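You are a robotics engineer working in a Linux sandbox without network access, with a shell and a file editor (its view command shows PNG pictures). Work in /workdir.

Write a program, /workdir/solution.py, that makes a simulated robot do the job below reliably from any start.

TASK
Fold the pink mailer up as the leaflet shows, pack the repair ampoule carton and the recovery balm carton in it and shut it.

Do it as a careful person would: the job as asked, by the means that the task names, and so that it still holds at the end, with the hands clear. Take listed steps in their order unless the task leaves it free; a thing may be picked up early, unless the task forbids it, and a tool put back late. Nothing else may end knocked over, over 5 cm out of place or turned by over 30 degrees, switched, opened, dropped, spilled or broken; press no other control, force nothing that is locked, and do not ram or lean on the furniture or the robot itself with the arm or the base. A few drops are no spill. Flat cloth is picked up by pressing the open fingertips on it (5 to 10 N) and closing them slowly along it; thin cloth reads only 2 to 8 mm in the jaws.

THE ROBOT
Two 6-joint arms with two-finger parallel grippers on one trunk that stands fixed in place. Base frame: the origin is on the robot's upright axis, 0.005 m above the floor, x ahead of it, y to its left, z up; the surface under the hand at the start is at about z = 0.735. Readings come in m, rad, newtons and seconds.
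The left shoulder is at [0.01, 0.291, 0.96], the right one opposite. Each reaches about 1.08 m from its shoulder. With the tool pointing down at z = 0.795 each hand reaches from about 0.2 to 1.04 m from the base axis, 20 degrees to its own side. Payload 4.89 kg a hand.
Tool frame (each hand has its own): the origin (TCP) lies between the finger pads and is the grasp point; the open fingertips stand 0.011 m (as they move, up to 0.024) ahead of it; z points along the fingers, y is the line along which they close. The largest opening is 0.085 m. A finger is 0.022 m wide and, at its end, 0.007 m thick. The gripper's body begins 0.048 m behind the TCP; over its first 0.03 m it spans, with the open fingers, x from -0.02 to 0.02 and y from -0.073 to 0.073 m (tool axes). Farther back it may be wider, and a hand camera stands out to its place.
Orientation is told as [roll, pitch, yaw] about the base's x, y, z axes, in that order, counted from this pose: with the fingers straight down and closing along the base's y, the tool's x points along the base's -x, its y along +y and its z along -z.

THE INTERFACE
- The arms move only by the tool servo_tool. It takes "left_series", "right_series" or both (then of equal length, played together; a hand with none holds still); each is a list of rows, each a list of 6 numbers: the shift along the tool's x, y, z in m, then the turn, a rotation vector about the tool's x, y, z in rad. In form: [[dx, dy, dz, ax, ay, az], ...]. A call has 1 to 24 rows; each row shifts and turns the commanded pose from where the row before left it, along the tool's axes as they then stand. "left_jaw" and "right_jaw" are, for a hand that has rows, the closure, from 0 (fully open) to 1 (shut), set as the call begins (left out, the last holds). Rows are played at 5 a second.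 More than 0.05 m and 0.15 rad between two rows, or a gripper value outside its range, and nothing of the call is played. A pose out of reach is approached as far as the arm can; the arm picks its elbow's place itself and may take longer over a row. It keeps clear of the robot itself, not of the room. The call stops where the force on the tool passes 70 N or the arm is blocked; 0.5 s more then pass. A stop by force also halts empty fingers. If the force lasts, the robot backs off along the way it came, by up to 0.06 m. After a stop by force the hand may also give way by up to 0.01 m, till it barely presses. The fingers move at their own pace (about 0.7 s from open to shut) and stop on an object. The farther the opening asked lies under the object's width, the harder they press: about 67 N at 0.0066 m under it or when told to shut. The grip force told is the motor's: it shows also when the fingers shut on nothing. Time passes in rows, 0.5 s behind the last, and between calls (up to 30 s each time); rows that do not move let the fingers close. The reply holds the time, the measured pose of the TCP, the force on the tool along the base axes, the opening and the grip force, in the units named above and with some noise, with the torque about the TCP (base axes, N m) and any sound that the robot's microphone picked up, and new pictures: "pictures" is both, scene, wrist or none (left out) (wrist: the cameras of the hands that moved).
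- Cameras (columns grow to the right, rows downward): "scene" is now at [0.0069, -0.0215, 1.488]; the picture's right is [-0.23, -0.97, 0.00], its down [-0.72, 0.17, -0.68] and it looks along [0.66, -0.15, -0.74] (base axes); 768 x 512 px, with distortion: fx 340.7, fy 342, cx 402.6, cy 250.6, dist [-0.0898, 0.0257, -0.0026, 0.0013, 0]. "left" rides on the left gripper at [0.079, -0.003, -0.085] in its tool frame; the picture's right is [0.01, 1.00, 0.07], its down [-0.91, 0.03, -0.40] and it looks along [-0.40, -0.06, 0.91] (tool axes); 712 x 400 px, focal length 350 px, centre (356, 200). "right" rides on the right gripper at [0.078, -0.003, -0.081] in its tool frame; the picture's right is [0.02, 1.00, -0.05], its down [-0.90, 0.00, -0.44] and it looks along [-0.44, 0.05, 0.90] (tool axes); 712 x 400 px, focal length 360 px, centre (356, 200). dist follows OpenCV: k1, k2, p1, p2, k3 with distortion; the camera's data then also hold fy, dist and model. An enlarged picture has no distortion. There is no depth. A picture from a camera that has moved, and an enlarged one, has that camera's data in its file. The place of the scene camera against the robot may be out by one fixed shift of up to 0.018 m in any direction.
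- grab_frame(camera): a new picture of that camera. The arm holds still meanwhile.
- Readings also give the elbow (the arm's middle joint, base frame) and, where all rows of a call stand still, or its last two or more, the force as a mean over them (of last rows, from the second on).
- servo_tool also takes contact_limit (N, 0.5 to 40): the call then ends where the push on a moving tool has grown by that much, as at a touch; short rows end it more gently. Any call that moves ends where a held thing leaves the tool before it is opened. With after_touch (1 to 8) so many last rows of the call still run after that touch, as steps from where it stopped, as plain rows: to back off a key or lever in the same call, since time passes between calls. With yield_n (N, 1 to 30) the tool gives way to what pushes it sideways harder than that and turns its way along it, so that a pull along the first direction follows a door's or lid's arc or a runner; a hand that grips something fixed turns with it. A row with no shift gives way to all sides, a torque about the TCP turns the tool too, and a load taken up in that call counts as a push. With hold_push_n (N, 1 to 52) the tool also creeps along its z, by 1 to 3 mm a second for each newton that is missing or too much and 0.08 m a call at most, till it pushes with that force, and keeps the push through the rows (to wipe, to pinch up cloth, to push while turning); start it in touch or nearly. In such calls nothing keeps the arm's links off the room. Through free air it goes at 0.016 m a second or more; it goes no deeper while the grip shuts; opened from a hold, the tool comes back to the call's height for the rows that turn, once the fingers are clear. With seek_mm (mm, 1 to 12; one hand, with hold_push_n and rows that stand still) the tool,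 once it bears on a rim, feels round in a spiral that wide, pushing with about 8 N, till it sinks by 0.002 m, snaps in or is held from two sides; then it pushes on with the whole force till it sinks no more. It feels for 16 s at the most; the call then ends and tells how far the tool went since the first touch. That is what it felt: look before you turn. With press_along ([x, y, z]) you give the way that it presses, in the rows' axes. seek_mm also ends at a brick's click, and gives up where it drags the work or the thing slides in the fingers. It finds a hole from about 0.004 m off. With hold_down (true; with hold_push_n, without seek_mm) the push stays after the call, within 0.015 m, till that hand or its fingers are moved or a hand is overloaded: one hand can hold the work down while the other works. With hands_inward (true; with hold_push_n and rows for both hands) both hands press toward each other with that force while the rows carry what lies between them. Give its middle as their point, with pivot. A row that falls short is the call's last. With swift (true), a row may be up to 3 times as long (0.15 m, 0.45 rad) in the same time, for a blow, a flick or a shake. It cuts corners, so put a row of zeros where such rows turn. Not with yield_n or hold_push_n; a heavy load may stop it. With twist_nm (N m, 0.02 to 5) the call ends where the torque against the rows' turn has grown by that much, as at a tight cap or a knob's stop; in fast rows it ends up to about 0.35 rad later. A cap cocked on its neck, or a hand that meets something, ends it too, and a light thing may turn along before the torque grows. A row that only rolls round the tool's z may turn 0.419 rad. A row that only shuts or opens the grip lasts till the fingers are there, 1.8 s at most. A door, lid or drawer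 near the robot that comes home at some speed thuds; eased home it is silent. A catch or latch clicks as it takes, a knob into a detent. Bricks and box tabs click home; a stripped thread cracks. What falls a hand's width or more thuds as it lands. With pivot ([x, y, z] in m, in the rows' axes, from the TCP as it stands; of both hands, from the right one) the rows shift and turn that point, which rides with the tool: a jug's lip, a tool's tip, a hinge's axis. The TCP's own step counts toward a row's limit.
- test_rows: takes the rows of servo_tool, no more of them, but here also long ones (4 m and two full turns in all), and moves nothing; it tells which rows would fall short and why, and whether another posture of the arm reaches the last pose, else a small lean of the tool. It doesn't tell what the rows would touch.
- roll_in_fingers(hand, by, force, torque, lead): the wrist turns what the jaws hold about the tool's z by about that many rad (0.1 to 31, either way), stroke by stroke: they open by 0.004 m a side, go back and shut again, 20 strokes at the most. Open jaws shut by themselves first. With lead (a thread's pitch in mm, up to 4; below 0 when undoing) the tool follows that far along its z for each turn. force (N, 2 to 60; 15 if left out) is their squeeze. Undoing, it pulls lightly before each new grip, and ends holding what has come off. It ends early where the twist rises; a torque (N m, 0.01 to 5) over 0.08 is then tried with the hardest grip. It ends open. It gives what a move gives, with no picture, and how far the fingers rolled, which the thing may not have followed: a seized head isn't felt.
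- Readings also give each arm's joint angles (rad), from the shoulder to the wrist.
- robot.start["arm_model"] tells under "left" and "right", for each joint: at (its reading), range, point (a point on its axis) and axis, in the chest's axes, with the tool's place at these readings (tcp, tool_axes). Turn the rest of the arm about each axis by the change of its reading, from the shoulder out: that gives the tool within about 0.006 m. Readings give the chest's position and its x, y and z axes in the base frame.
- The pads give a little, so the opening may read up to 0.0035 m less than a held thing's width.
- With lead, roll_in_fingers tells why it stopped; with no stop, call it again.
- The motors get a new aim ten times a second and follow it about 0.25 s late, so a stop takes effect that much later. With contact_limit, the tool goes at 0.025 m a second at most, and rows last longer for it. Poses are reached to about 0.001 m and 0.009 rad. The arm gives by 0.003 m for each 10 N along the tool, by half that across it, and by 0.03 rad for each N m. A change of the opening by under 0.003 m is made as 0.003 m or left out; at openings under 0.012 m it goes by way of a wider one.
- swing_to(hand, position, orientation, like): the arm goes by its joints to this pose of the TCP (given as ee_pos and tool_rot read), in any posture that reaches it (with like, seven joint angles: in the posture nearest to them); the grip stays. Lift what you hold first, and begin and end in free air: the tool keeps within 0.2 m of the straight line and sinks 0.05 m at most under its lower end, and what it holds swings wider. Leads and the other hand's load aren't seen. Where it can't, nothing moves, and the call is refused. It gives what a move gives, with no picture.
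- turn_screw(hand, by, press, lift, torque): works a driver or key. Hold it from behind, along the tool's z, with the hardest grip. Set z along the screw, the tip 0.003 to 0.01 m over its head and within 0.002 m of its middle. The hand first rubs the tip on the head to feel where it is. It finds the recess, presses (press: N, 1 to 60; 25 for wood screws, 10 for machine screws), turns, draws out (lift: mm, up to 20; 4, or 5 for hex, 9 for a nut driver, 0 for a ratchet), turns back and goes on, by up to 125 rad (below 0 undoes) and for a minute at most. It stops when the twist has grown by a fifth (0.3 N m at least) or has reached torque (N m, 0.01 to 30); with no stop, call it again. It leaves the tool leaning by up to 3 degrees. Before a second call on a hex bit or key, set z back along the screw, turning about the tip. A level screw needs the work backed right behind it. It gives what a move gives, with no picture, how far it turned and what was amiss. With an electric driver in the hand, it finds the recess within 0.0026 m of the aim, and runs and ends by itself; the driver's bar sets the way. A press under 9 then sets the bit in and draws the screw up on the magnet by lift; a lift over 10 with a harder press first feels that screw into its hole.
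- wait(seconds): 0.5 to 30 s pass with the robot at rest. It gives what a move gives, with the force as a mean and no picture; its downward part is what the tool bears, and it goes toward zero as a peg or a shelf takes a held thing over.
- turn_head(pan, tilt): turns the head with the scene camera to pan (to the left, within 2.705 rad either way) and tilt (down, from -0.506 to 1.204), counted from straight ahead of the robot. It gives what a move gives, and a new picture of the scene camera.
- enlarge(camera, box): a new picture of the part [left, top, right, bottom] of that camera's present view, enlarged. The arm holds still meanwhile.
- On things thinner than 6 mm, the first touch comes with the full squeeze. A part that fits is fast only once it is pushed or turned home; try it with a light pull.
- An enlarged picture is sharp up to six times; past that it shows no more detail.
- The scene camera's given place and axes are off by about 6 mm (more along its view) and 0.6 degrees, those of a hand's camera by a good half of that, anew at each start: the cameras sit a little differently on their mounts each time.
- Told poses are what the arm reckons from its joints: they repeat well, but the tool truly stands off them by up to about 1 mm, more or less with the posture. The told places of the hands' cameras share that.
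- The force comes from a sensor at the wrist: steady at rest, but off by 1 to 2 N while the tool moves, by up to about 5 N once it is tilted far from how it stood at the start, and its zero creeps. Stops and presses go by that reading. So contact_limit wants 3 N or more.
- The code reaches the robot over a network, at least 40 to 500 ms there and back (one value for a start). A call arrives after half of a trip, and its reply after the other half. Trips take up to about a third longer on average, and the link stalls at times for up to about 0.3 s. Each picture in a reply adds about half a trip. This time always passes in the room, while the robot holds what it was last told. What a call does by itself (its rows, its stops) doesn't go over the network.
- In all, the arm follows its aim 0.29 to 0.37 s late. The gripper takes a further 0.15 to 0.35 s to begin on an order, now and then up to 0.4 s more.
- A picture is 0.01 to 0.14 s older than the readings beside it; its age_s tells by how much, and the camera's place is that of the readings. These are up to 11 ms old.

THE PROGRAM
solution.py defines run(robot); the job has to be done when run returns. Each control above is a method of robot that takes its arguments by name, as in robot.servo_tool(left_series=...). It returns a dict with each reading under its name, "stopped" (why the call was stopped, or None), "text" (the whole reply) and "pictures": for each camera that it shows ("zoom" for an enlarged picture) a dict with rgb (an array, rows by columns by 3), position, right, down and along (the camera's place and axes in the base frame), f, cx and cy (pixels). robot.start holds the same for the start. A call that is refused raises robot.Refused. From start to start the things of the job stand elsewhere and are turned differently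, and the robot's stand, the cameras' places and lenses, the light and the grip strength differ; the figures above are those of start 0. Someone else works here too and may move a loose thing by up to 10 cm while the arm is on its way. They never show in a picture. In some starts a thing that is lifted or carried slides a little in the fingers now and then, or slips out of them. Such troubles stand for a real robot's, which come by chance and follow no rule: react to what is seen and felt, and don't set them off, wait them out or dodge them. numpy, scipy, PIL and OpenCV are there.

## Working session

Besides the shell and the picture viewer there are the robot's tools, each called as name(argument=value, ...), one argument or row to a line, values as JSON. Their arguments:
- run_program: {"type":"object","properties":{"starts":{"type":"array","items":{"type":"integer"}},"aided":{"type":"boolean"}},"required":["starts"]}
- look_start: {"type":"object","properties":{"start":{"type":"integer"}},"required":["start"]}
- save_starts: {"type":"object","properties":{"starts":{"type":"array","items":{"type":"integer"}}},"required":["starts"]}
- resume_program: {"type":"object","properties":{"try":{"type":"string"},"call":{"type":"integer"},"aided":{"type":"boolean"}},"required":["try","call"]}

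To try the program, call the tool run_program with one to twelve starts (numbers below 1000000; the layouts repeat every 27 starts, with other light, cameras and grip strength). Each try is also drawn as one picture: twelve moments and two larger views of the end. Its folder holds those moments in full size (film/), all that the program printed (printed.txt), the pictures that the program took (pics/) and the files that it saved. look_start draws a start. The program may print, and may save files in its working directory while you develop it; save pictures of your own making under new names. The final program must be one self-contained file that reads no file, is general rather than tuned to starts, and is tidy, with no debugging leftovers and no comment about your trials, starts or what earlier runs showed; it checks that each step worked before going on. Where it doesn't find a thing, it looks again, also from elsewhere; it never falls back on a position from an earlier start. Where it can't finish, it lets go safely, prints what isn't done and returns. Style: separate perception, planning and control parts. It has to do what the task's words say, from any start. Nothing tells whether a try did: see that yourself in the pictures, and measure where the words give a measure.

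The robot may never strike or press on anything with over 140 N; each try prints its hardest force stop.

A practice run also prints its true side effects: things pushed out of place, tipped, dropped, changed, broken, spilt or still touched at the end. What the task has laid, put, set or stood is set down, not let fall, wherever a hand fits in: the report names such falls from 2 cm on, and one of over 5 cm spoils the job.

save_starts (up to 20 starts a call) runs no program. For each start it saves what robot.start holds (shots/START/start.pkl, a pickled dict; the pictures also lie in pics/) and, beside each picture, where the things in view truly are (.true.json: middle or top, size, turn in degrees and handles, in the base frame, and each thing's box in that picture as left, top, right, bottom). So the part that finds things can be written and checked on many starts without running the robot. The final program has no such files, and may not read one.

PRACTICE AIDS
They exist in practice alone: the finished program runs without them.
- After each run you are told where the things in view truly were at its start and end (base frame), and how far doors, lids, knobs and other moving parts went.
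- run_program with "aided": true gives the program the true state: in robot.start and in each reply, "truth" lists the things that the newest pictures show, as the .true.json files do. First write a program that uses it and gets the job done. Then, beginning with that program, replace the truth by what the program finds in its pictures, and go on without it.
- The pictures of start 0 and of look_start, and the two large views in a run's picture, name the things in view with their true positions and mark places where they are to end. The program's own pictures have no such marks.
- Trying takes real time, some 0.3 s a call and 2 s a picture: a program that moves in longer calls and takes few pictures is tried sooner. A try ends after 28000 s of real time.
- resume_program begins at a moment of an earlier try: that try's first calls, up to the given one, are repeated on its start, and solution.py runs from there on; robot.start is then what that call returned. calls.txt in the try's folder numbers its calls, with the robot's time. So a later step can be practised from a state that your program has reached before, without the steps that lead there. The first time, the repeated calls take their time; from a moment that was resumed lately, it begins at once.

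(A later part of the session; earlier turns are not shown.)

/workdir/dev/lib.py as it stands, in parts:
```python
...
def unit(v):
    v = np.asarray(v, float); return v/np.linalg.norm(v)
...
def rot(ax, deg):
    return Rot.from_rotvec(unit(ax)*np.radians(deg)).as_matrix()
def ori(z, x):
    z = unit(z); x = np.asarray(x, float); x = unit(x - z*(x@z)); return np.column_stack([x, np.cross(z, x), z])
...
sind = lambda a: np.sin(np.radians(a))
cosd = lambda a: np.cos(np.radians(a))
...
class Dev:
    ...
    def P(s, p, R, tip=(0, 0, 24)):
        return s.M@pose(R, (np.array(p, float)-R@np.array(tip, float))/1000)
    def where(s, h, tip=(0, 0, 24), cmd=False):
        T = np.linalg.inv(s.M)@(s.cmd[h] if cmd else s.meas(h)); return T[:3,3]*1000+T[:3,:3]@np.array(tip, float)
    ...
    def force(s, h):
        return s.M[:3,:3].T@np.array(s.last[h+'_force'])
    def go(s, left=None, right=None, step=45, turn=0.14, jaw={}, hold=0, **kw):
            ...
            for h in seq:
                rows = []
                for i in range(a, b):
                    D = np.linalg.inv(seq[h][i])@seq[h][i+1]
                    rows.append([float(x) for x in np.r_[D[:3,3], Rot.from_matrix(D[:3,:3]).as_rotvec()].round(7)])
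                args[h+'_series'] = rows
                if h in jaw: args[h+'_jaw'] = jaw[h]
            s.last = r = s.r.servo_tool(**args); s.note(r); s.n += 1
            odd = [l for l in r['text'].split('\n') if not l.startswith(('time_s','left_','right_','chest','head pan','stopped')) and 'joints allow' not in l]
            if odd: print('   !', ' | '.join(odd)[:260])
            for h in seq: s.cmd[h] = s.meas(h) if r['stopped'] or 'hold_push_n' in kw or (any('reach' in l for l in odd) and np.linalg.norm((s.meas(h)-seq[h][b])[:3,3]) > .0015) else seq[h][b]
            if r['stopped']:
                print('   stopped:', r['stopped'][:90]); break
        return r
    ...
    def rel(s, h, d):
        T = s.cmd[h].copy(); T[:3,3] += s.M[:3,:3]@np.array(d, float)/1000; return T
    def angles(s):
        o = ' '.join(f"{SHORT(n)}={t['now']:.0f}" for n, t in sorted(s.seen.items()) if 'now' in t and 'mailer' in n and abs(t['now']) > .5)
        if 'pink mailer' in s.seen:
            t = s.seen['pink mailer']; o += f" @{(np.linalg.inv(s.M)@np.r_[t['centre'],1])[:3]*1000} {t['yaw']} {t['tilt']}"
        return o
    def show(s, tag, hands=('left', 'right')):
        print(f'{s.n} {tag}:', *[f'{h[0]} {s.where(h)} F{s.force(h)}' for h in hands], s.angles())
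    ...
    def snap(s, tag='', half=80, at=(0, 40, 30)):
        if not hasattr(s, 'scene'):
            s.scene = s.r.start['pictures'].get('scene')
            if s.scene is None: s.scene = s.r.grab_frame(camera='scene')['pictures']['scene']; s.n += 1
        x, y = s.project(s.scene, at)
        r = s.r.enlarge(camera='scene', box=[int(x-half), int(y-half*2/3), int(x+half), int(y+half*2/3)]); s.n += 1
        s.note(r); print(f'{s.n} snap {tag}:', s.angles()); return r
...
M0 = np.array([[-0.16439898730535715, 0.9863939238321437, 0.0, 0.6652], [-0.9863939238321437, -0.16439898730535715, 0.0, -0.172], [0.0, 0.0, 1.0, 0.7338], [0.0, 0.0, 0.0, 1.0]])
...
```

resume_program(
  try="012_start0",
  call=39,
  aided=true,
)

```text
start 0: the program ran to its end; ended at 541 s after 59 calls; force stops 1, the hardest at 70 N; side effects: care box is still touched; picture: runs/013_start0/film.png
truly, at the start (base frame, m): pink mailer middle [0.665, -0.172, 0.736], turned -99.0 degrees; repair ampoule carton middle [0.768, 0.091, 0.744], turned -83.0 degrees; pink mailer inside top [0.669, -0.173, 0.738], turned -99.0 degrees; recovery balm carton middle [0.621, -0.568, 0.744], turned -71.0 degrees; pink mailer left front ear middle [0.601, -0.049, 0.736], turned to -0.0 degrees (shut 90.0, open 0.0); pink mailer left inner wall middle [0.697, 0.017, 0.736], turned to 0.0 degrees (shut 90.0, open 0.0); pink mailer left wall top middle [0.691, -0.017, 0.736], turned to 0.0 degrees (shut 90.0, open 0.0); pink mailer left outer wall middle [0.685, -0.051, 0.736], turned to -0.0 degrees (shut 90.0, open 0.0); pink mailer right inner wall middle [0.634, -0.361, 0.736], turned to 0.0 degrees (shut 90.0, open 0.0); pink mailer right wall top middle [0.639, -0.328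, 0.736], turned to 0.0 degrees (shut 90.0, open 0.0); pink mailer front wall middle [0.581, -0.158, 0.736], turned to 0.0 degrees (shut 90.0, open 0.0); pink mailer right outer wall middle [0.645, -0.293, 0.736], turned to -0.0 degrees (shut 90.0, open 0.0); pink mailer right front ear middle [0.564, -0.268, 0.736], turned to -0.0 degrees (shut 90.0, open 0.0); pink mailer left back ear middle [0.767, -0.076, 0.736], turned to 0.0 degrees (shut 90.0, open 0.0); pink mailer right back ear middle [0.73, -0.296, 0.736], turned to 0.0 degrees (shut 90.0, open 0.0); pink mailer right lid wing middle [0.816, -0.301, 0.736], turned to 0.0 degrees (shut 90.0, open 0.0)
truly, at the end (base frame, m): pink mailer middle [0.681, -0.133, 0.736], turned -99.0 degrees; repair ampoule carton middle [0.773, 0.105, 0.744], turned -97.0 degrees; pink mailer inside top [0.685, -0.134, 0.738], turned -99.0 degrees; recovery balm carton middle [0.621, -0.568, 0.744], turned -71.0 degrees; pink mailer left outer wall middle [0.701, -0.012, 0.736], turned to 0.1 degrees (shut 90.0, open 0.0); pink mailer right wall top middle [0.665, -0.228, 0.802], turned to 16.3 degrees (shut 90.0, open 0.0); pink mailer right outer wall middle [0.666, -0.226, 0.768], turned to 84.6 degrees (shut 90.0, open 0.0); pink mailer right inner wall middle [0.667, -0.221, 0.836], turned to 1.2 degrees (shut 90.0, open 0.0); pink mailer left wall top middle [0.706, 0.022, 0.736], turned to 0.1 degrees (shut 90.0, open 0.0); pink mailer left front ear middle [0.616, -0.01, 0.736], turned to 0.1 degrees (shut 90.0, open 0.0); pink mailer right front ear middle [0.58, -0.23, 0.736], turned to 0.1 degrees (shut 90.0, open 0.0); pink mailer front wall middle [0.597, -0.12, 0.736], turned to 0.0 degrees (shut 90.0, open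 0.0); pink mailer back wall middle [0.765, -0.147, 0.736], turned to -0.0 degrees (shut 90.0, open 0.0); pink mailer right back ear middle [0.746, -0.257, 0.736], turned to 0.1 degrees (shut 90.0, open 0.0); pink mailer left inner wall middle [0.712, 0.056, 0.736], turned to 0.0 degrees (shut 90.0, open 0.0); pink mailer left lid wing middle [0.865, -0.059, 0.736], turned to 0.1 degrees (shut 90.0, open 0.0)
truly, parts that move: pink mailer left front ear turns from 90 (shut) to 0 (open) degrees: -0 at the start, -0 to 0.1 on the way, 0.1 at the end; pink mailer left inner wall turns from 90 (shut) to 0 (open) degrees: 0 at the start, 0 to 0.1 on the way, 0 at the end; pink mailer left wall top turns from 90 (shut) to 0 (open) degrees: 0 at the start, 0 to 0.1 on the way, 0.1 at the end; pink mailer left outer wall turns from 90 (shut) to 0 (open) degrees: -0 at the start, -0 to 0.4 on the way, 0.1 at the end; pink mailer right inner wall turns from 90 (shut) to 0 (open) degrees: 0 at the start, 0 to 1.5 on the way, 1.2 at the end; pink mailer right wall top turns from 90 (shut) to 0 (open) degrees: 0 at the start, 0 to 16.8 on the way, 16.3 at the end; pink mailer front wall turns from 90 (shut) to 0 (open) degrees: 0 at the start, 0 to 0.1 on the way, 0 at the end; pink mailer right outer wall turns from 90 (shut) to 0 (open) degrees: -0 at the start, -0 to 142.5 on the way, 84.6 at the end
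cycle 137.4(1.0) 75.9(-0.9)
cycle 137.5(1.3) 78.2(-0.9)
cycle 137.5(0.8) 79.5(-0.6)
cycle 137.7(1.0) 80.2(-0.9)
cycle 137.1(0.8) 80.4(-0.8)
cycle 137.5(1.1) 80.6(-0.9)
load ['80.6(-0.4)', '80.9(0.0)', '91.1(0.7)', '100.7(0.4)', '110.8(0.4)', '120.2(0.7)', '130.5(0.9)', '139.1(3.3)']
unload ['130.0(0.4)', '120.5(0.5)', '110.8(-0.2)', '100.8(0.4)', '90.6(-0.4)', '81.6(-0.5)', '81.6(-0.9)', '81.6(-0.6)']
wait 5 137.9(1.4) 137.9(1.6) 81.6(-0.9)
wait 30 137.9(1.5) 137.8(1.3) 81.6(-0.9)
wait 120 138.0(1.7) 137.9(1.7) 81.6(-0.8)
press 142.3(21.3) 83.4(-0.9)
press 142.2(20.5) 84.1(-0.6)
press 142.2(19.7) 84.4(-0.9)
press 142.2(20.1) 84.6(-0.7)
   ! stops so far: 1, the hardest at 70 N
   stopped: stopped in row 16 (left hand): the force on the tool passed its limit at 70 N (the reading
   ! stops so far: 1, the hardest at 70 N
press 139.8(4.9) 84.6(-0.5)
   ! stops so far: 1, the hardest at 70 N
   ! stops so far: 1, the hardest at 70 N
press 142.5(32.2) 84.6(-0.8)
   ! stops so far: 1, the hardest at 70 N
   ! stops so far: 1, the hardest at 70 N
press wait 140.0(6.6) 84.6(-0.9)
```

```bash
cd /workdir/dev
cat > tape.py <<'EOF'

# ---- dev harness: record replies, replay the first N on a resumed try
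import pickle as _pk, sys as _sys, io as _io
class Tape:
    def __init__(s, robot, src, n):
        s._r = robot; s.Refused = robot.Refused; s._old = []; s.count = 0; s._out = _sys.stdout
        s._f = open('tape.pkl', 'wb'); s.start = robot.start
        if src:
            f = open(f'/workdir/runs/{src}/tape.pkl', 'rb'); s.start = _pk.load(f)
            s._old = [_pk.load(f) for _ in range(n)]; _sys.stdout = _io.StringIO()
        _pk.dump(dict(s.start), s._f)
    def __getattr__(s, name):
        def call(**kw):
            s.count += 1
            if s._old:
                nm, k, r = s._old.pop(0)
                same = nm == name and k.keys() == kw.keys() and all(k[a] == kw[a] or (np.shape(k[a]) == np.shape(kw[a]) and not isinstance(k[a], str) and np.allclose(k[a], kw[a], atol=2e-5)) for a in k)
                if not same: print('REPLAY DIFFERS at', s.count, nm, name, file=s._out)
                if not s._old: _sys.stdout = s._out
            else:
                try: r = getattr(s._r, name)(**kw)
                except s.Refused as e: r = str(e)
            _pk.dump((name, kw, r), s._f); s._f.flush()
            if isinstance(r, str): raise s.Refused(r)
            return r
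        return call
_run = run
def run(robot):
    _run(Tape(robot, *RESUME))
EOF
cat > mk.sh <<'EOF'
#!/bin/bash
# mk.sh "files" [try call]
cd /workdir/dev; { cat lib.py $1; echo "RESUME = ('$2', ${3:-0})"; cat tape.py; } > ../solution.py; python3 -m py_compile ../solution.py
EOF
python3 - <<'EOF'
s=open('lib.py').read()
s=s.replace("{s.n}","{s.r.count}").replace("'head pan','stopped')","'head pan','stopped','stops so')")
s+='''
def tipz(w): return 11+np.sqrt(57.49**2-(w/2-5.7)**2)-44.1
def oriy(z, y):
    z = unit(z); y = np.asarray(y, float); y = unit(y - z*(y@z)); return np.column_stack([np.cross(y, z), y, z])
'''
open('lib.py','w').write(s)
EOF
cat > e6.py <<'EOF'
def run(robot):
    d = Dev(robot, M0)
    RL = rot(V,-30)@ori(-Z,U); tl = (-11,0,24)
    # right: closing along v, camera to +u ; tool y = z cross x = -Z x U = -V -> +y finger is the near one
    RR = lambda a: rot(U,a)@ori(-Z,U); t=(0,42.6,11)
    d.go(left=d.P((-40,10,60),RL,tl), right=d.P((30,-124,60),RR(8),t), jaw={'left':1,'right':0})
    d.go(left=d.P((-40,10,8),RL,tl), right=d.P((30,-122,6),RR(8),t), step=15)
    d.go(left=d.P((-40,10,-9),RL,tl), right=d.P((30,-122,0),RR(8),t), step=3,hold=2); d.show('touch'); print(d.where('right',t))
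    def sh(tag): print(robot.count,tag,d.where('right',t),d.force('right'),d.last['right_width'],d.angles())
    d.go(right=d.P((30,-112,0),RR(8),t),hold=2,step=2); sh('edge')
    for a,z,v in ((18,2.5,-112),(30,4,-112),(45,6,-112),(48,7,-108),(48,7,-102),(48,15,-100),(45,25,-96)):
        d.go(right=d.P((30,v,z),RR(a),t),hold=2,step=2,turn=.06); sh(f'roll{a}')
    d.snap()
    if d.seen['pink mailer front wall']['now']<7: return
    def arc(a,r=52): return d.P((30,-54-r*cosd(a)-1.5*sind(a),1.5+r*sind(a)-1.5*cosd(a)),RR(max(25,min(45,100-a))),t)
    for a0,a in ((35,60),(60,90),(90,138),(138,60),(60,138),(138,60),(60,138),(138,60)):
        d.go(right=[arc(x) for x in np.linspace(a0,a,10)],hold=2); sh(f'a{a}')
    d.snap()
EOF
./mk.sh e6.py
```

```text
(no output)
```

run_program(
  starts=[0],
  aided=true,
)

```text
start 0: the program ran to its end; ended at 25 s after 12 calls; force stops 0; side effects: care box is still touched; picture: runs/014_start0/film.png
truly, at the start (base frame, m): pink mailer middle [0.665, -0.172, 0.736], turned -99.0 degrees; repair ampoule carton middle [0.768, 0.091, 0.744], turned -83.0 degrees; pink mailer inside top [0.669, -0.173, 0.738], turned -99.0 degrees; recovery balm carton middle [0.621, -0.568, 0.744], turned -71.0 degrees; pink mailer left front ear middle [0.601, -0.049, 0.736], turned to -0.0 degrees (shut 90.0, open 0.0); pink mailer left inner wall middle [0.697, 0.017, 0.736], turned to 0.0 degrees (shut 90.0, open 0.0); pink mailer left wall top middle [0.691, -0.017, 0.736], turned to 0.0 degrees (shut 90.0, open 0.0); pink mailer left outer wall middle [0.685, -0.051, 0.736], turned to -0.0 degrees (shut 90.0, open 0.0); pink mailer right inner wall middle [0.634, -0.361, 0.736], turned to 0.0 degrees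 (shut 90.0, open 0.0); pink mailer right wall top middle [0.639, -0.328, 0.736], turned to 0.0 degrees (shut 90.0, open 0.0); pink mailer front wall middle [0.581, -0.158, 0.736], turned to 0.0 degrees (shut 90.0, open 0.0); pink mailer right outer wall middle [0.645, -0.293, 0.736], turned to -0.0 degrees (shut 90.0, open 0.0); pink mailer right front ear middle [0.564, -0.268, 0.736], turned to -0.0 degrees (shut 90.0, open 0.0); pink mailer left back ear middle [0.767, -0.076, 0.736], turned to 0.0 degrees (shut 90.0, open 0.0); pink mailer right back ear middle [0.73, -0.296, 0.736], turned to 0.0 degrees (shut 90.0, open 0.0); pink mailer right lid wing middle [0.816, -0.301, 0.736], turned to 0.0 degrees (shut 90.0, open 0.0)
truly, at the end (base frame, m): pink mailer middle [0.669, -0.173, 0.736], turned -99.0 degrees; repair ampoule carton middle [0.768, 0.091, 0.744], turned -83.0 degrees; pink mailer inside top [0.673, -0.174, 0.738], turned -99.0 degrees; pink mailer front wall middle [0.585, -0.16, 0.736], turned to 0.0 degrees (shut 90.0, open 0.0); pink mailer left outer wall middle [0.688, -0.052, 0.736], turned to 0.0 degrees (shut 90.0, open 0.0); pink mailer back wall middle [0.753, -0.187, 0.736], turned to 0.0 degrees (shut 90.0, open 0.0); pink mailer right front ear middle [0.568, -0.27, 0.736], turned to 0.0 degrees (shut 90.0, open 0.0); pink mailer left back ear middle [0.769, -0.076, 0.736], turned to 0.0 degrees (shut 90.0, open 0.0); pink mailer left wall top middle [0.693, -0.018, 0.736], turned to -0.0 degrees (shut 90.0, open 0.0); pink mailer left front ear middle [0.603, -0.05, 0.736], turned to 0.0 degrees (shut 90.0, open 0.0); pink mailer right outer wall middle [0.65, -0.294, 0.736], turned to 0.0 degrees (shut 90.0, open 0.0); pink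 mailer left inner wall middle [0.698, 0.016, 0.736], turned to -0.0 degrees (shut 90.0, open 0.0); pink mailer right wall top middle [0.644, -0.329, 0.736], turned to -0.0 degrees (shut 90.0, open 0.0); pink mailer lid middle [0.836, -0.2, 0.736], turned to -0.0 degrees (shut 90.0, open 0.0); pink mailer left lid wing middle [0.852, -0.098, 0.736], turned to 0.0 degrees (shut 90.0, open 0.0); pink mailer right back ear middle [0.735, -0.296, 0.736], turned to 0.0 degrees (shut 90.0, open 0.0)
truly, parts that move: pink mailer left front ear turns from 90 (shut) to 0 (open) degrees: -0 at the start, -0 to -0 on the way, 0 at the end; pink mailer left inner wall turns from 90 (shut) to 0 (open) degrees: 0 at the start, 0 to 0 on the way, -0 at the end; pink mailer left wall top turns from 90 (shut) to 0 (open) degrees: 0 at the start, 0 to 0 on the way, -0 at the end; pink mailer left outer wall turns from 90 (shut) to 0 (open) degrees: -0 at the start, -0 to -0 on the way, 0 at the end; pink mailer right inner wall turns from 90 (shut) to 0 (open) degrees: 0 at the start, 0 to 0 on the way, 0 at the end; pink mailer right wall top turns from 90 (shut) to 0 (open) degrees: 0 at the start, 0 to 0 on the way, -0 at the end; pink mailer front wall turns from 90 (shut) to 0 (open) degrees: 0 at the start, 0 to 2.2 on the way, 0 at the end; pink mailer right outer wall turns from 90 (shut) to 0 (open) degrees: -0 at the start, -0 to -0 on the way, 0 at the end
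3 touch: l [-31.   10.    8.4] F[-2.8 -5.7 25.1] r [ 29.6 -77.4  -6.5] F[-0.4 -0.1  1.8]  @[0.9 1.  2.2] -99.0 0
[  29.4 -121.4    0.5]
4 edge [  30.6 -113.2    0.6] [ 1.2 -7.3  4.1] 0.0855  @[0.5 2.9 2.2] -99.0 0
5 roll18 [  30.6 -112.8    1.7] [ 2.5 -4.1  0.4] 0.0852 FW=1 @[0.4 3.9 2.2] -99.0 0
6 roll30 [  30.4 -112.     3.6] [-0.9 -2.1  0.6] 0.0852 FW=2 @[0.4 3.9 2.2] -99.0 0
7 roll45 [  30.7 -111.5    5.4] [-0.1 -0.3  2.3] 0.0852 FW=1 @[0.4 3.9 2.2] -99.0 0
8 roll48 [  30.6 -107.5    7. ] [-0.6  0.2  3.9] 0.0852  @[0.4 3.9 2.2] -99.0 0
9 roll48 [  30.2 -102.1    7. ] [-1.2 -0.8  4.5] 0.0852  @[0.4 3.9 2.2] -99.0 0
10 roll48 [ 30.6 -99.2  14.7] [-0.6  0.4  2. ] 0.0852  @[0.4 3.9 2.2] -99.0 0
11 roll45 [ 30.1 -95.6  24.6] [-0.8  0.5  2. ] 0.0852  @[0.4 3.9 2.2] -99.0 0
12 snap :  @[0.4 3.9 2.2] -99.0 0
```

```bash
cd /workdir/dev; cat >> lib.py <<'EOF'
def press(d, h, N, side=(0,0)):
    """from ~4 mm above the surface"""
    d.go(**{h: d.cmd[h]}, hold=2); b = d.force(h); want = np.r_[side, N]
    d.go(**{h: d.rel(h, (0,0,-7))}, step=2.5, hold=2)
    for k in range(4):
        F = d.force(h)-b; e = F-want
        if abs(e[2]) < .12*N and np.linalg.norm(e[:2]) < 1.5: break
        lat = e[:2]+(F[:2]*(N/max(F[2],4)-1) if k == 0 else 0)
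        d.go(**{h: d.rel(h, np.r_[lat*.25, e[2]*.52])}, step=3, hold=2)
    print('pressed', k, d.force(h)-b, d.where(h, cmd=True)-d.where(h))
    return b
EOF
cat > e6.py <<'EOF'
def run(robot):
    d = Dev(robot, M0)
    RL = rot(V,-30)@ori(-Z,U); tl = (-11,0,24)
    # tool x = +U, +y finger is the near one. A = corner at -x (left), B at +x
    RR = lambda b,tau=0,psi=0: rot(Z,psi)@rot(V,tau)@rot(U,b)@ori(-Z,U); t=(0,42.6,11); A=(-11,42.6,11); B=(11,42.6,11)
    d.go(left=d.P((-40,10,60),RL,tl), right=d.P((20,-124,60),RR(4,0,-6),A), jaw={'left':1,'right':0})
    d.go(left=d.P((-40,10,7),RL,tl), right=d.P((20,-122,6),RR(4,0,-6),A), step=15)
    press(d,'left',25)
    def sh(tag): print(robot.count,tag,d.where('right',A),d.where('right',B),d.force('right'),d.angles())
    d.go(right=d.P((20,-121,0),RR(4,0,-6),A), step=3,hold=2); sh('touch')
    d.go(right=d.P((20,-112,0),RR(4,0,-6),A),hold=2,step=2); sh('edge')
    d.go(right=d.P((20,-112,7),RR(4,14,-6),A),hold=2,step=2,turn=.05); sh('lift')
    d.go(right=d.P((41.3,-112,2.5),RR(4,14,4),B),hold=2,step=2,turn=.05); sh('swap')
    for a,z,v in ((18,4,-111),(30,5,-110),(45,6.5,-108),(48,7,-102),(48,15,-100),(45,25,-96)):
        d.go(right=d.P((41,v,z),RR(a,14,4),B),hold=2,step=2,turn=.06); sh(f'roll{a}')
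    d.snap()
    if d.seen['pink mailer front wall']['now']<7: return
    def arc(a,r=52): return d.P((30,-54-r*cosd(a)-1.5*sind(a),1.5+r*sind(a)-1.5*cosd(a)),RR(max(25,min(45,100-a))),t)
    for a0,a in ((35,60),(60,90),(90,138),(138,60),(60,138),(138,60),(60,138),(138,60)):
        d.go(right=[arc(x) for x in np.linspace(a0,a,10)],hold=2); print(robot.count,a,d.force('right'),d.angles())
    d.snap()
EOF
./mk.sh e6.py
```

```text
(no output)
```

run_program(
  starts=[0],
  aided=true,
)

```text
start 0: the program ran to its end; ended at 57 s after 25 calls; force stops 0; side effects: care box is still touched; picture: runs/015_start0/film.png
truly, at the start (base frame, m): pink mailer middle [0.665, -0.172, 0.736], turned -99.0 degrees; repair ampoule carton middle [0.768, 0.091, 0.744], turned -83.0 degrees; pink mailer inside top [0.669, -0.173, 0.738], turned -99.0 degrees; recovery balm carton middle [0.621, -0.568, 0.744], turned -71.0 degrees; pink mailer left front ear middle [0.601, -0.049, 0.736], turned to -0.0 degrees (shut 90.0, open 0.0); pink mailer left inner wall middle [0.697, 0.017, 0.736], turned to 0.0 degrees (shut 90.0, open 0.0); pink mailer left wall top middle [0.691, -0.017, 0.736], turned to 0.0 degrees (shut 90.0, open 0.0); pink mailer left outer wall middle [0.685, -0.051, 0.736], turned to -0.0 degrees (shut 90.0, open 0.0); pink mailer right inner wall middle [0.634, -0.361, 0.736], turned to 0.0 degrees (shut 90.0, open 0.0); pink mailer right wall top middle [0.639, -0.328, 0.736], turned to 0.0 degrees (shut 90.0, open 0.0); pink mailer front wall middle [0.581, -0.158, 0.736], turned to 0.0 degrees (shut 90.0, open 0.0); pink mailer right outer wall middle [0.645, -0.293, 0.736], turned to -0.0 degrees (shut 90.0, open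 0.0); pink mailer right front ear middle [0.564, -0.268, 0.736], turned to -0.0 degrees (shut 90.0, open 0.0); pink mailer left back ear middle [0.767, -0.076, 0.736], turned to 0.0 degrees (shut 90.0, open 0.0); pink mailer right back ear middle [0.73, -0.296, 0.736], turned to 0.0 degrees (shut 90.0, open 0.0); pink mailer right lid wing middle [0.816, -0.301, 0.736], turned to 0.0 degrees (shut 90.0, open 0.0)
truly, at the end (base frame, m): pink mailer middle [0.675, -0.173, 0.736], turned -95.0 degrees; repair ampoule carton middle [0.768, 0.091, 0.744], turned -83.0 degrees; pink mailer inside top [0.679, -0.173, 0.738], turned -95.0 degrees; pink mailer front wall middle [0.591, -0.166, 0.739], turned to 4.4 degrees (shut 90.0, open 0.0); pink mailer left outer wall middle [0.686, -0.051, 0.736], turned to 0.1 degrees (shut 90.0, open 0.0); pink mailer back wall middle [0.761, -0.18, 0.736], turned to 0.0 degrees (shut 90.0, open 0.0); pink mailer left back ear middle [0.768, -0.069, 0.736], turned to 0.1 degrees (shut 90.0, open 0.0); pink mailer left front ear middle [0.601, -0.055, 0.739], turned to 0.0 degrees (shut 90.0, open 0.0); pink mailer right front ear middle [0.582, -0.277, 0.739], turned to 0.0 degrees (shut 90.0, open 0.0); pink mailer left wall top middle [0.689, -0.016, 0.736], turned to -0.0 degrees (shut 90.0, open 0.0); pink mailer right outer wall middle [0.665, -0.295, 0.736], turned to 0.0 degrees (shut 90.0, open 0.0); pink mailer left inner wall middle [0.691, 0.018, 0.736], turned to -0.0 degrees (shut 90.0, open 0.0); pink mailer right wall top middle [0.662, -0.33, 0.736], turned to -0.0 degrees (shut 90.0, open 0.0); pink mailer lid middle [0.844, -0.187, 0.736], turned to -0.0 degrees (shut 90.0, open 0.0); pink mailer right back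 ear middle [0.75, -0.291, 0.736], turned to 0.0 degrees (shut 90.0, open 0.0); pink mailer left lid wing middle [0.853, -0.085, 0.736], turned to 0.0 degrees (shut 90.0, open 0.0)
truly, parts that move: pink mailer left front ear turns from 90 (shut) to 0 (open) degrees: -0 at the start, -0 to -0 on the way, 0 at the end; pink mailer left inner wall turns from 90 (shut) to 0 (open) degrees: 0 at the start, 0 to 0 on the way, -0 at the end; pink mailer left wall top turns from 90 (shut) to 0 (open) degrees: 0 at the start, 0 to 0 on the way, -0 at the end; pink mailer left outer wall turns from 90 (shut) to 0 (open) degrees: -0 at the start, -0 to 0.1 on the way, 0.1 at the end; pink mailer right inner wall turns from 90 (shut) to 0 (open) degrees: 0 at the start, 0 to 0 on the way, -0 at the end; pink mailer right wall top turns from 90 (shut) to 0 (open) degrees: 0 at the start, 0 to 0 on the way, -0 at the end; pink mailer front wall turns from 90 (shut) to 0 (open) degrees: 0 at the start, 0 to 20.9 on the way, 4.4 at the end; pink mailer right outer wall turns from 90 (shut) to 0 (open) degrees: -0 at the start, -0 to -0 on the way, 0 at the end
pressed 1 [-0.2 -1.4 22.5] [ -0.3  -1.8 -11.7]
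6 touch [  19.6 -120.     0.6] [  41.5 -122.4    0.5] [-0.3 -0.   0.5]  @[ 0.  -0.2  2.2] -99.0 0
7 edge [  20.4 -113.8    0.3] [  42.3 -116.1    0.4] [ 2.4 -8.   1.5]  @[-0.5  2.8  2.2] -99.0 0
8 lift [  19.8 -112.5    6.5] [  41.1 -114.7    1.2] [-0.6 -3.8 -1. ] FW=5 @[-0.6  3.7  2.2] -98.0 0
9 swap [  19.7 -113.7    7.6] [  40.9 -112.3    2.2] [ 1.9 -3.2 -0.5] FW=5 @[-0.6  3.7  2.2] -98.0 0
10 roll18 [  19.5 -113.2    9.6] [  40.8 -111.6    4.2] [ 1.1 -3.6 -0.5] FW=7 @[-0.6  3.7  2.2] -98.0 0
11 roll30 [  19.4 -112.2   10. ] [  40.7 -110.7    4.7] [ 1.2 -3.8  0.2] FW=7 @[-0.6  3.7  2.2] -98.0 0
12 roll45 [  20.1 -110.8   12.4] [  41.4 -109.3    7.1] [ 0.9 -4.2  0.2] FW=8 @[-0.8  4.7  2.2] -98.0 0
13 roll48 [  21.3 -106.6   12.3] [  42.7 -105.1    7.1] [ 4.1 -8.8  0.9] FW=7 @[-1.3  7.7  2.2] -96.0 0
14 roll48 [  21.  -104.    19.9] [  42.3 -102.5   14.7] [ 3.2 -8.1  0. ] FW=13 @[-1.4  8.7  2.2] -96.0 0
15 roll45 [ 20.4 -99.5  30.1] [ 41.7 -98.1  24.9] [ 2.5 -6.9  0.8] FW=21 @[-1.6  9.7  2.2] -95.0 0
16 snap : FW=21 @[-1.6  9.7  2.2] -95.0 0
17 60 [-0.4  0.   2.1] FW=4 @[-0.8 10.8  2.2] -95.0 0
18 90 [-0.7  0.3  1.2] FW=4 @[-0.8 10.8  2.2] -95.0 0
19 138 [-0.2  0.2  1.3] FW=4 @[-0.6  9.8  2.2] -95.0 0
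20 60 [-0.3  0.7  1.7] FW=4 @[-0.6  9.8  2.2] -95.0 0
21 138 [-0.5  0.2  1.3] FW=4 @[-0.6  9.8  2.2] -95.0 0
22 60 [-0.6  0.5  1.9] FW=4 @[-0.6  9.8  2.2] -95.0 0
23 138 [-0.2 -0.3  1.4] FW=4 @[-0.6  9.8  2.2] -95.0 0
24 60 [-0.8  0.3  1.6] FW=4 @[-0.6  9.8  2.2] -95.0 0
25 snap : FW=4 @[-0.6  9.8  2.2] -95.0 0
```

```bash
cd /workdir; cat > dev/top.py <<'EOF'
import numpy as np, pickle, json, cv2, sys
def project(c,P):
    q=P-np.array(c['position']); z=q@c['along']; x=q@c['right']/z; y=q@c['down']/z
    if 'dist' in c:
        k1,k2,p1,p2,k3=c['dist']; r=x*x+y*y; g=1+k1*r+k2*r*r+k3*r**3
        x,y=x*g+2*p1*x*y+p2*(r+2*x*x), y*g+p1*(r+2*y*y)+2*p2*x*y
    return c['cx']+c['f']*x-.5, c['cy']+c.get('fy',c['f'])*y-.5
out=[]
for i in range(12):
    s=pickle.load(open(f'shots/{i}/start.pkl','rb')); c=s['pictures']['scene']
    print(i,{k:c[k] for k in ('f','dist','model') if k in c}, c['rgb'].shape, [('dist' in s['pictures'][h], s['pictures'][h]['f']) for h in ('left','right')])
    z=[t for t in json.load(open(f'shots/{i}/pics/000_scene.true.json'))['things'] if t['name']=='pink mailer'][0]['foot_top_z'][0]
    Y,X=np.meshgrid(np.arange(.8,-.8,-.0035),np.arange(1.4,.4,-.0035))
    x,y=project(c,np.dstack([X,Y,X*0+z]))
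    im=cv2.remap(c['rgb'][...,::-1].copy(),x.astype('f'),y.astype('f'),cv2.INTER_LINEAR)
    for gx in (.5,.6,.7,.8,.9,1.,1.1,1.2): cv2.circle(im,(int(.8/.0035),int((1.4-gx)/.0035)),2,(0,0,255) if gx!=.7 else (255,0,0),-1)
    out.append(im)
cv2.imwrite('pics/m.png',np.vstack([np.hstack(out[k:k+3]) for k in range(0,12,3)]))
EOF
python3 dev/top.py
```

```text
0 {'f': 340.7, 'dist': array([-0.0898,  0.0257, -0.0026,  0.0013,  0.    ]), 'model': 'radial'} (512, 768, 3) [(False, 350.5), (False, 359.9)]
1 {'f': 366.7, 'dist': array([-0.1106,  0.0227,  0.0009,  0.    ,  0.    ]), 'model': 'radial'} (512, 768, 3) [(False, 308.6), (False, 338.2)]
2 {'f': 426.2, 'dist': array([-0.0469,  0.0167, -0.001 ,  0.0003,  0.    ]), 'model': 'radial'} (512, 768, 3) [(False, 320.6), (False, 321.5)]
3 {'f': 336.0, 'dist': array([-0.1024,  0.0388, -0.    ,  0.0013,  0.    ]), 'model': 'radial'} (512, 768, 3) [(False, 292.9), (False, 365.5)]
4 {'f': 450.4, 'dist': array([-0.0491, -0.0067, -0.0002,  0.0007,  0.    ]), 'model': 'radial'} (512, 768, 3) [(False, 334.9), (False, 304.0)]
5 {'f': 383.8, 'dist': array([-0.0767,  0.0312,  0.0021,  0.0006,  0.    ]), 'model': 'radial'} (512, 768, 3) [(False, 348.8), (False, 347.7)]
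6 {'f': 310.9, 'dist': array([-0.0908,  0.0358,  0.0008, -0.0014,  0.    ]), 'model': 'radial'} (512, 768, 3) [(False, 299.4), (False, 297.1)]
7 {'f': 373.0, 'dist': array([-0.0548,  0.0153,  0.001 ,  0.    ,  0.    ]), 'model': 'radial'} (512, 768, 3) [(False, 339.3), (False, 324.6)]
8 {'f': 420.8, 'dist': array([-0.0473,  0.0438,  0.0007,  0.0003,  0.    ]), 'model': 'radial'} (512, 768, 3) [(False, 359.0), (False, 334.8)]
9 {'f': 355.9, 'dist': array([-0.072 ,  0.0427, -0.0003,  0.0003,  0.    ]), 'model': 'radial'} (512, 768, 3) [(False, 314.0), (False, 348.8)]
10 {'f': 432.4, 'dist': array([-0.1174,  0.0351,  0.0002, -0.0006,  0.    ]), 'model': 'radial'} (512, 768, 3) [(False, 341.4), (False, 290.8)]
11 {'f': 399.6, 'dist': array([-0.0456,  0.0181,  0.    ,  0.0006,  0.    ]), 'model': 'radial'} (512, 768, 3) [(False, 305.7), (False, 291.1)]
```

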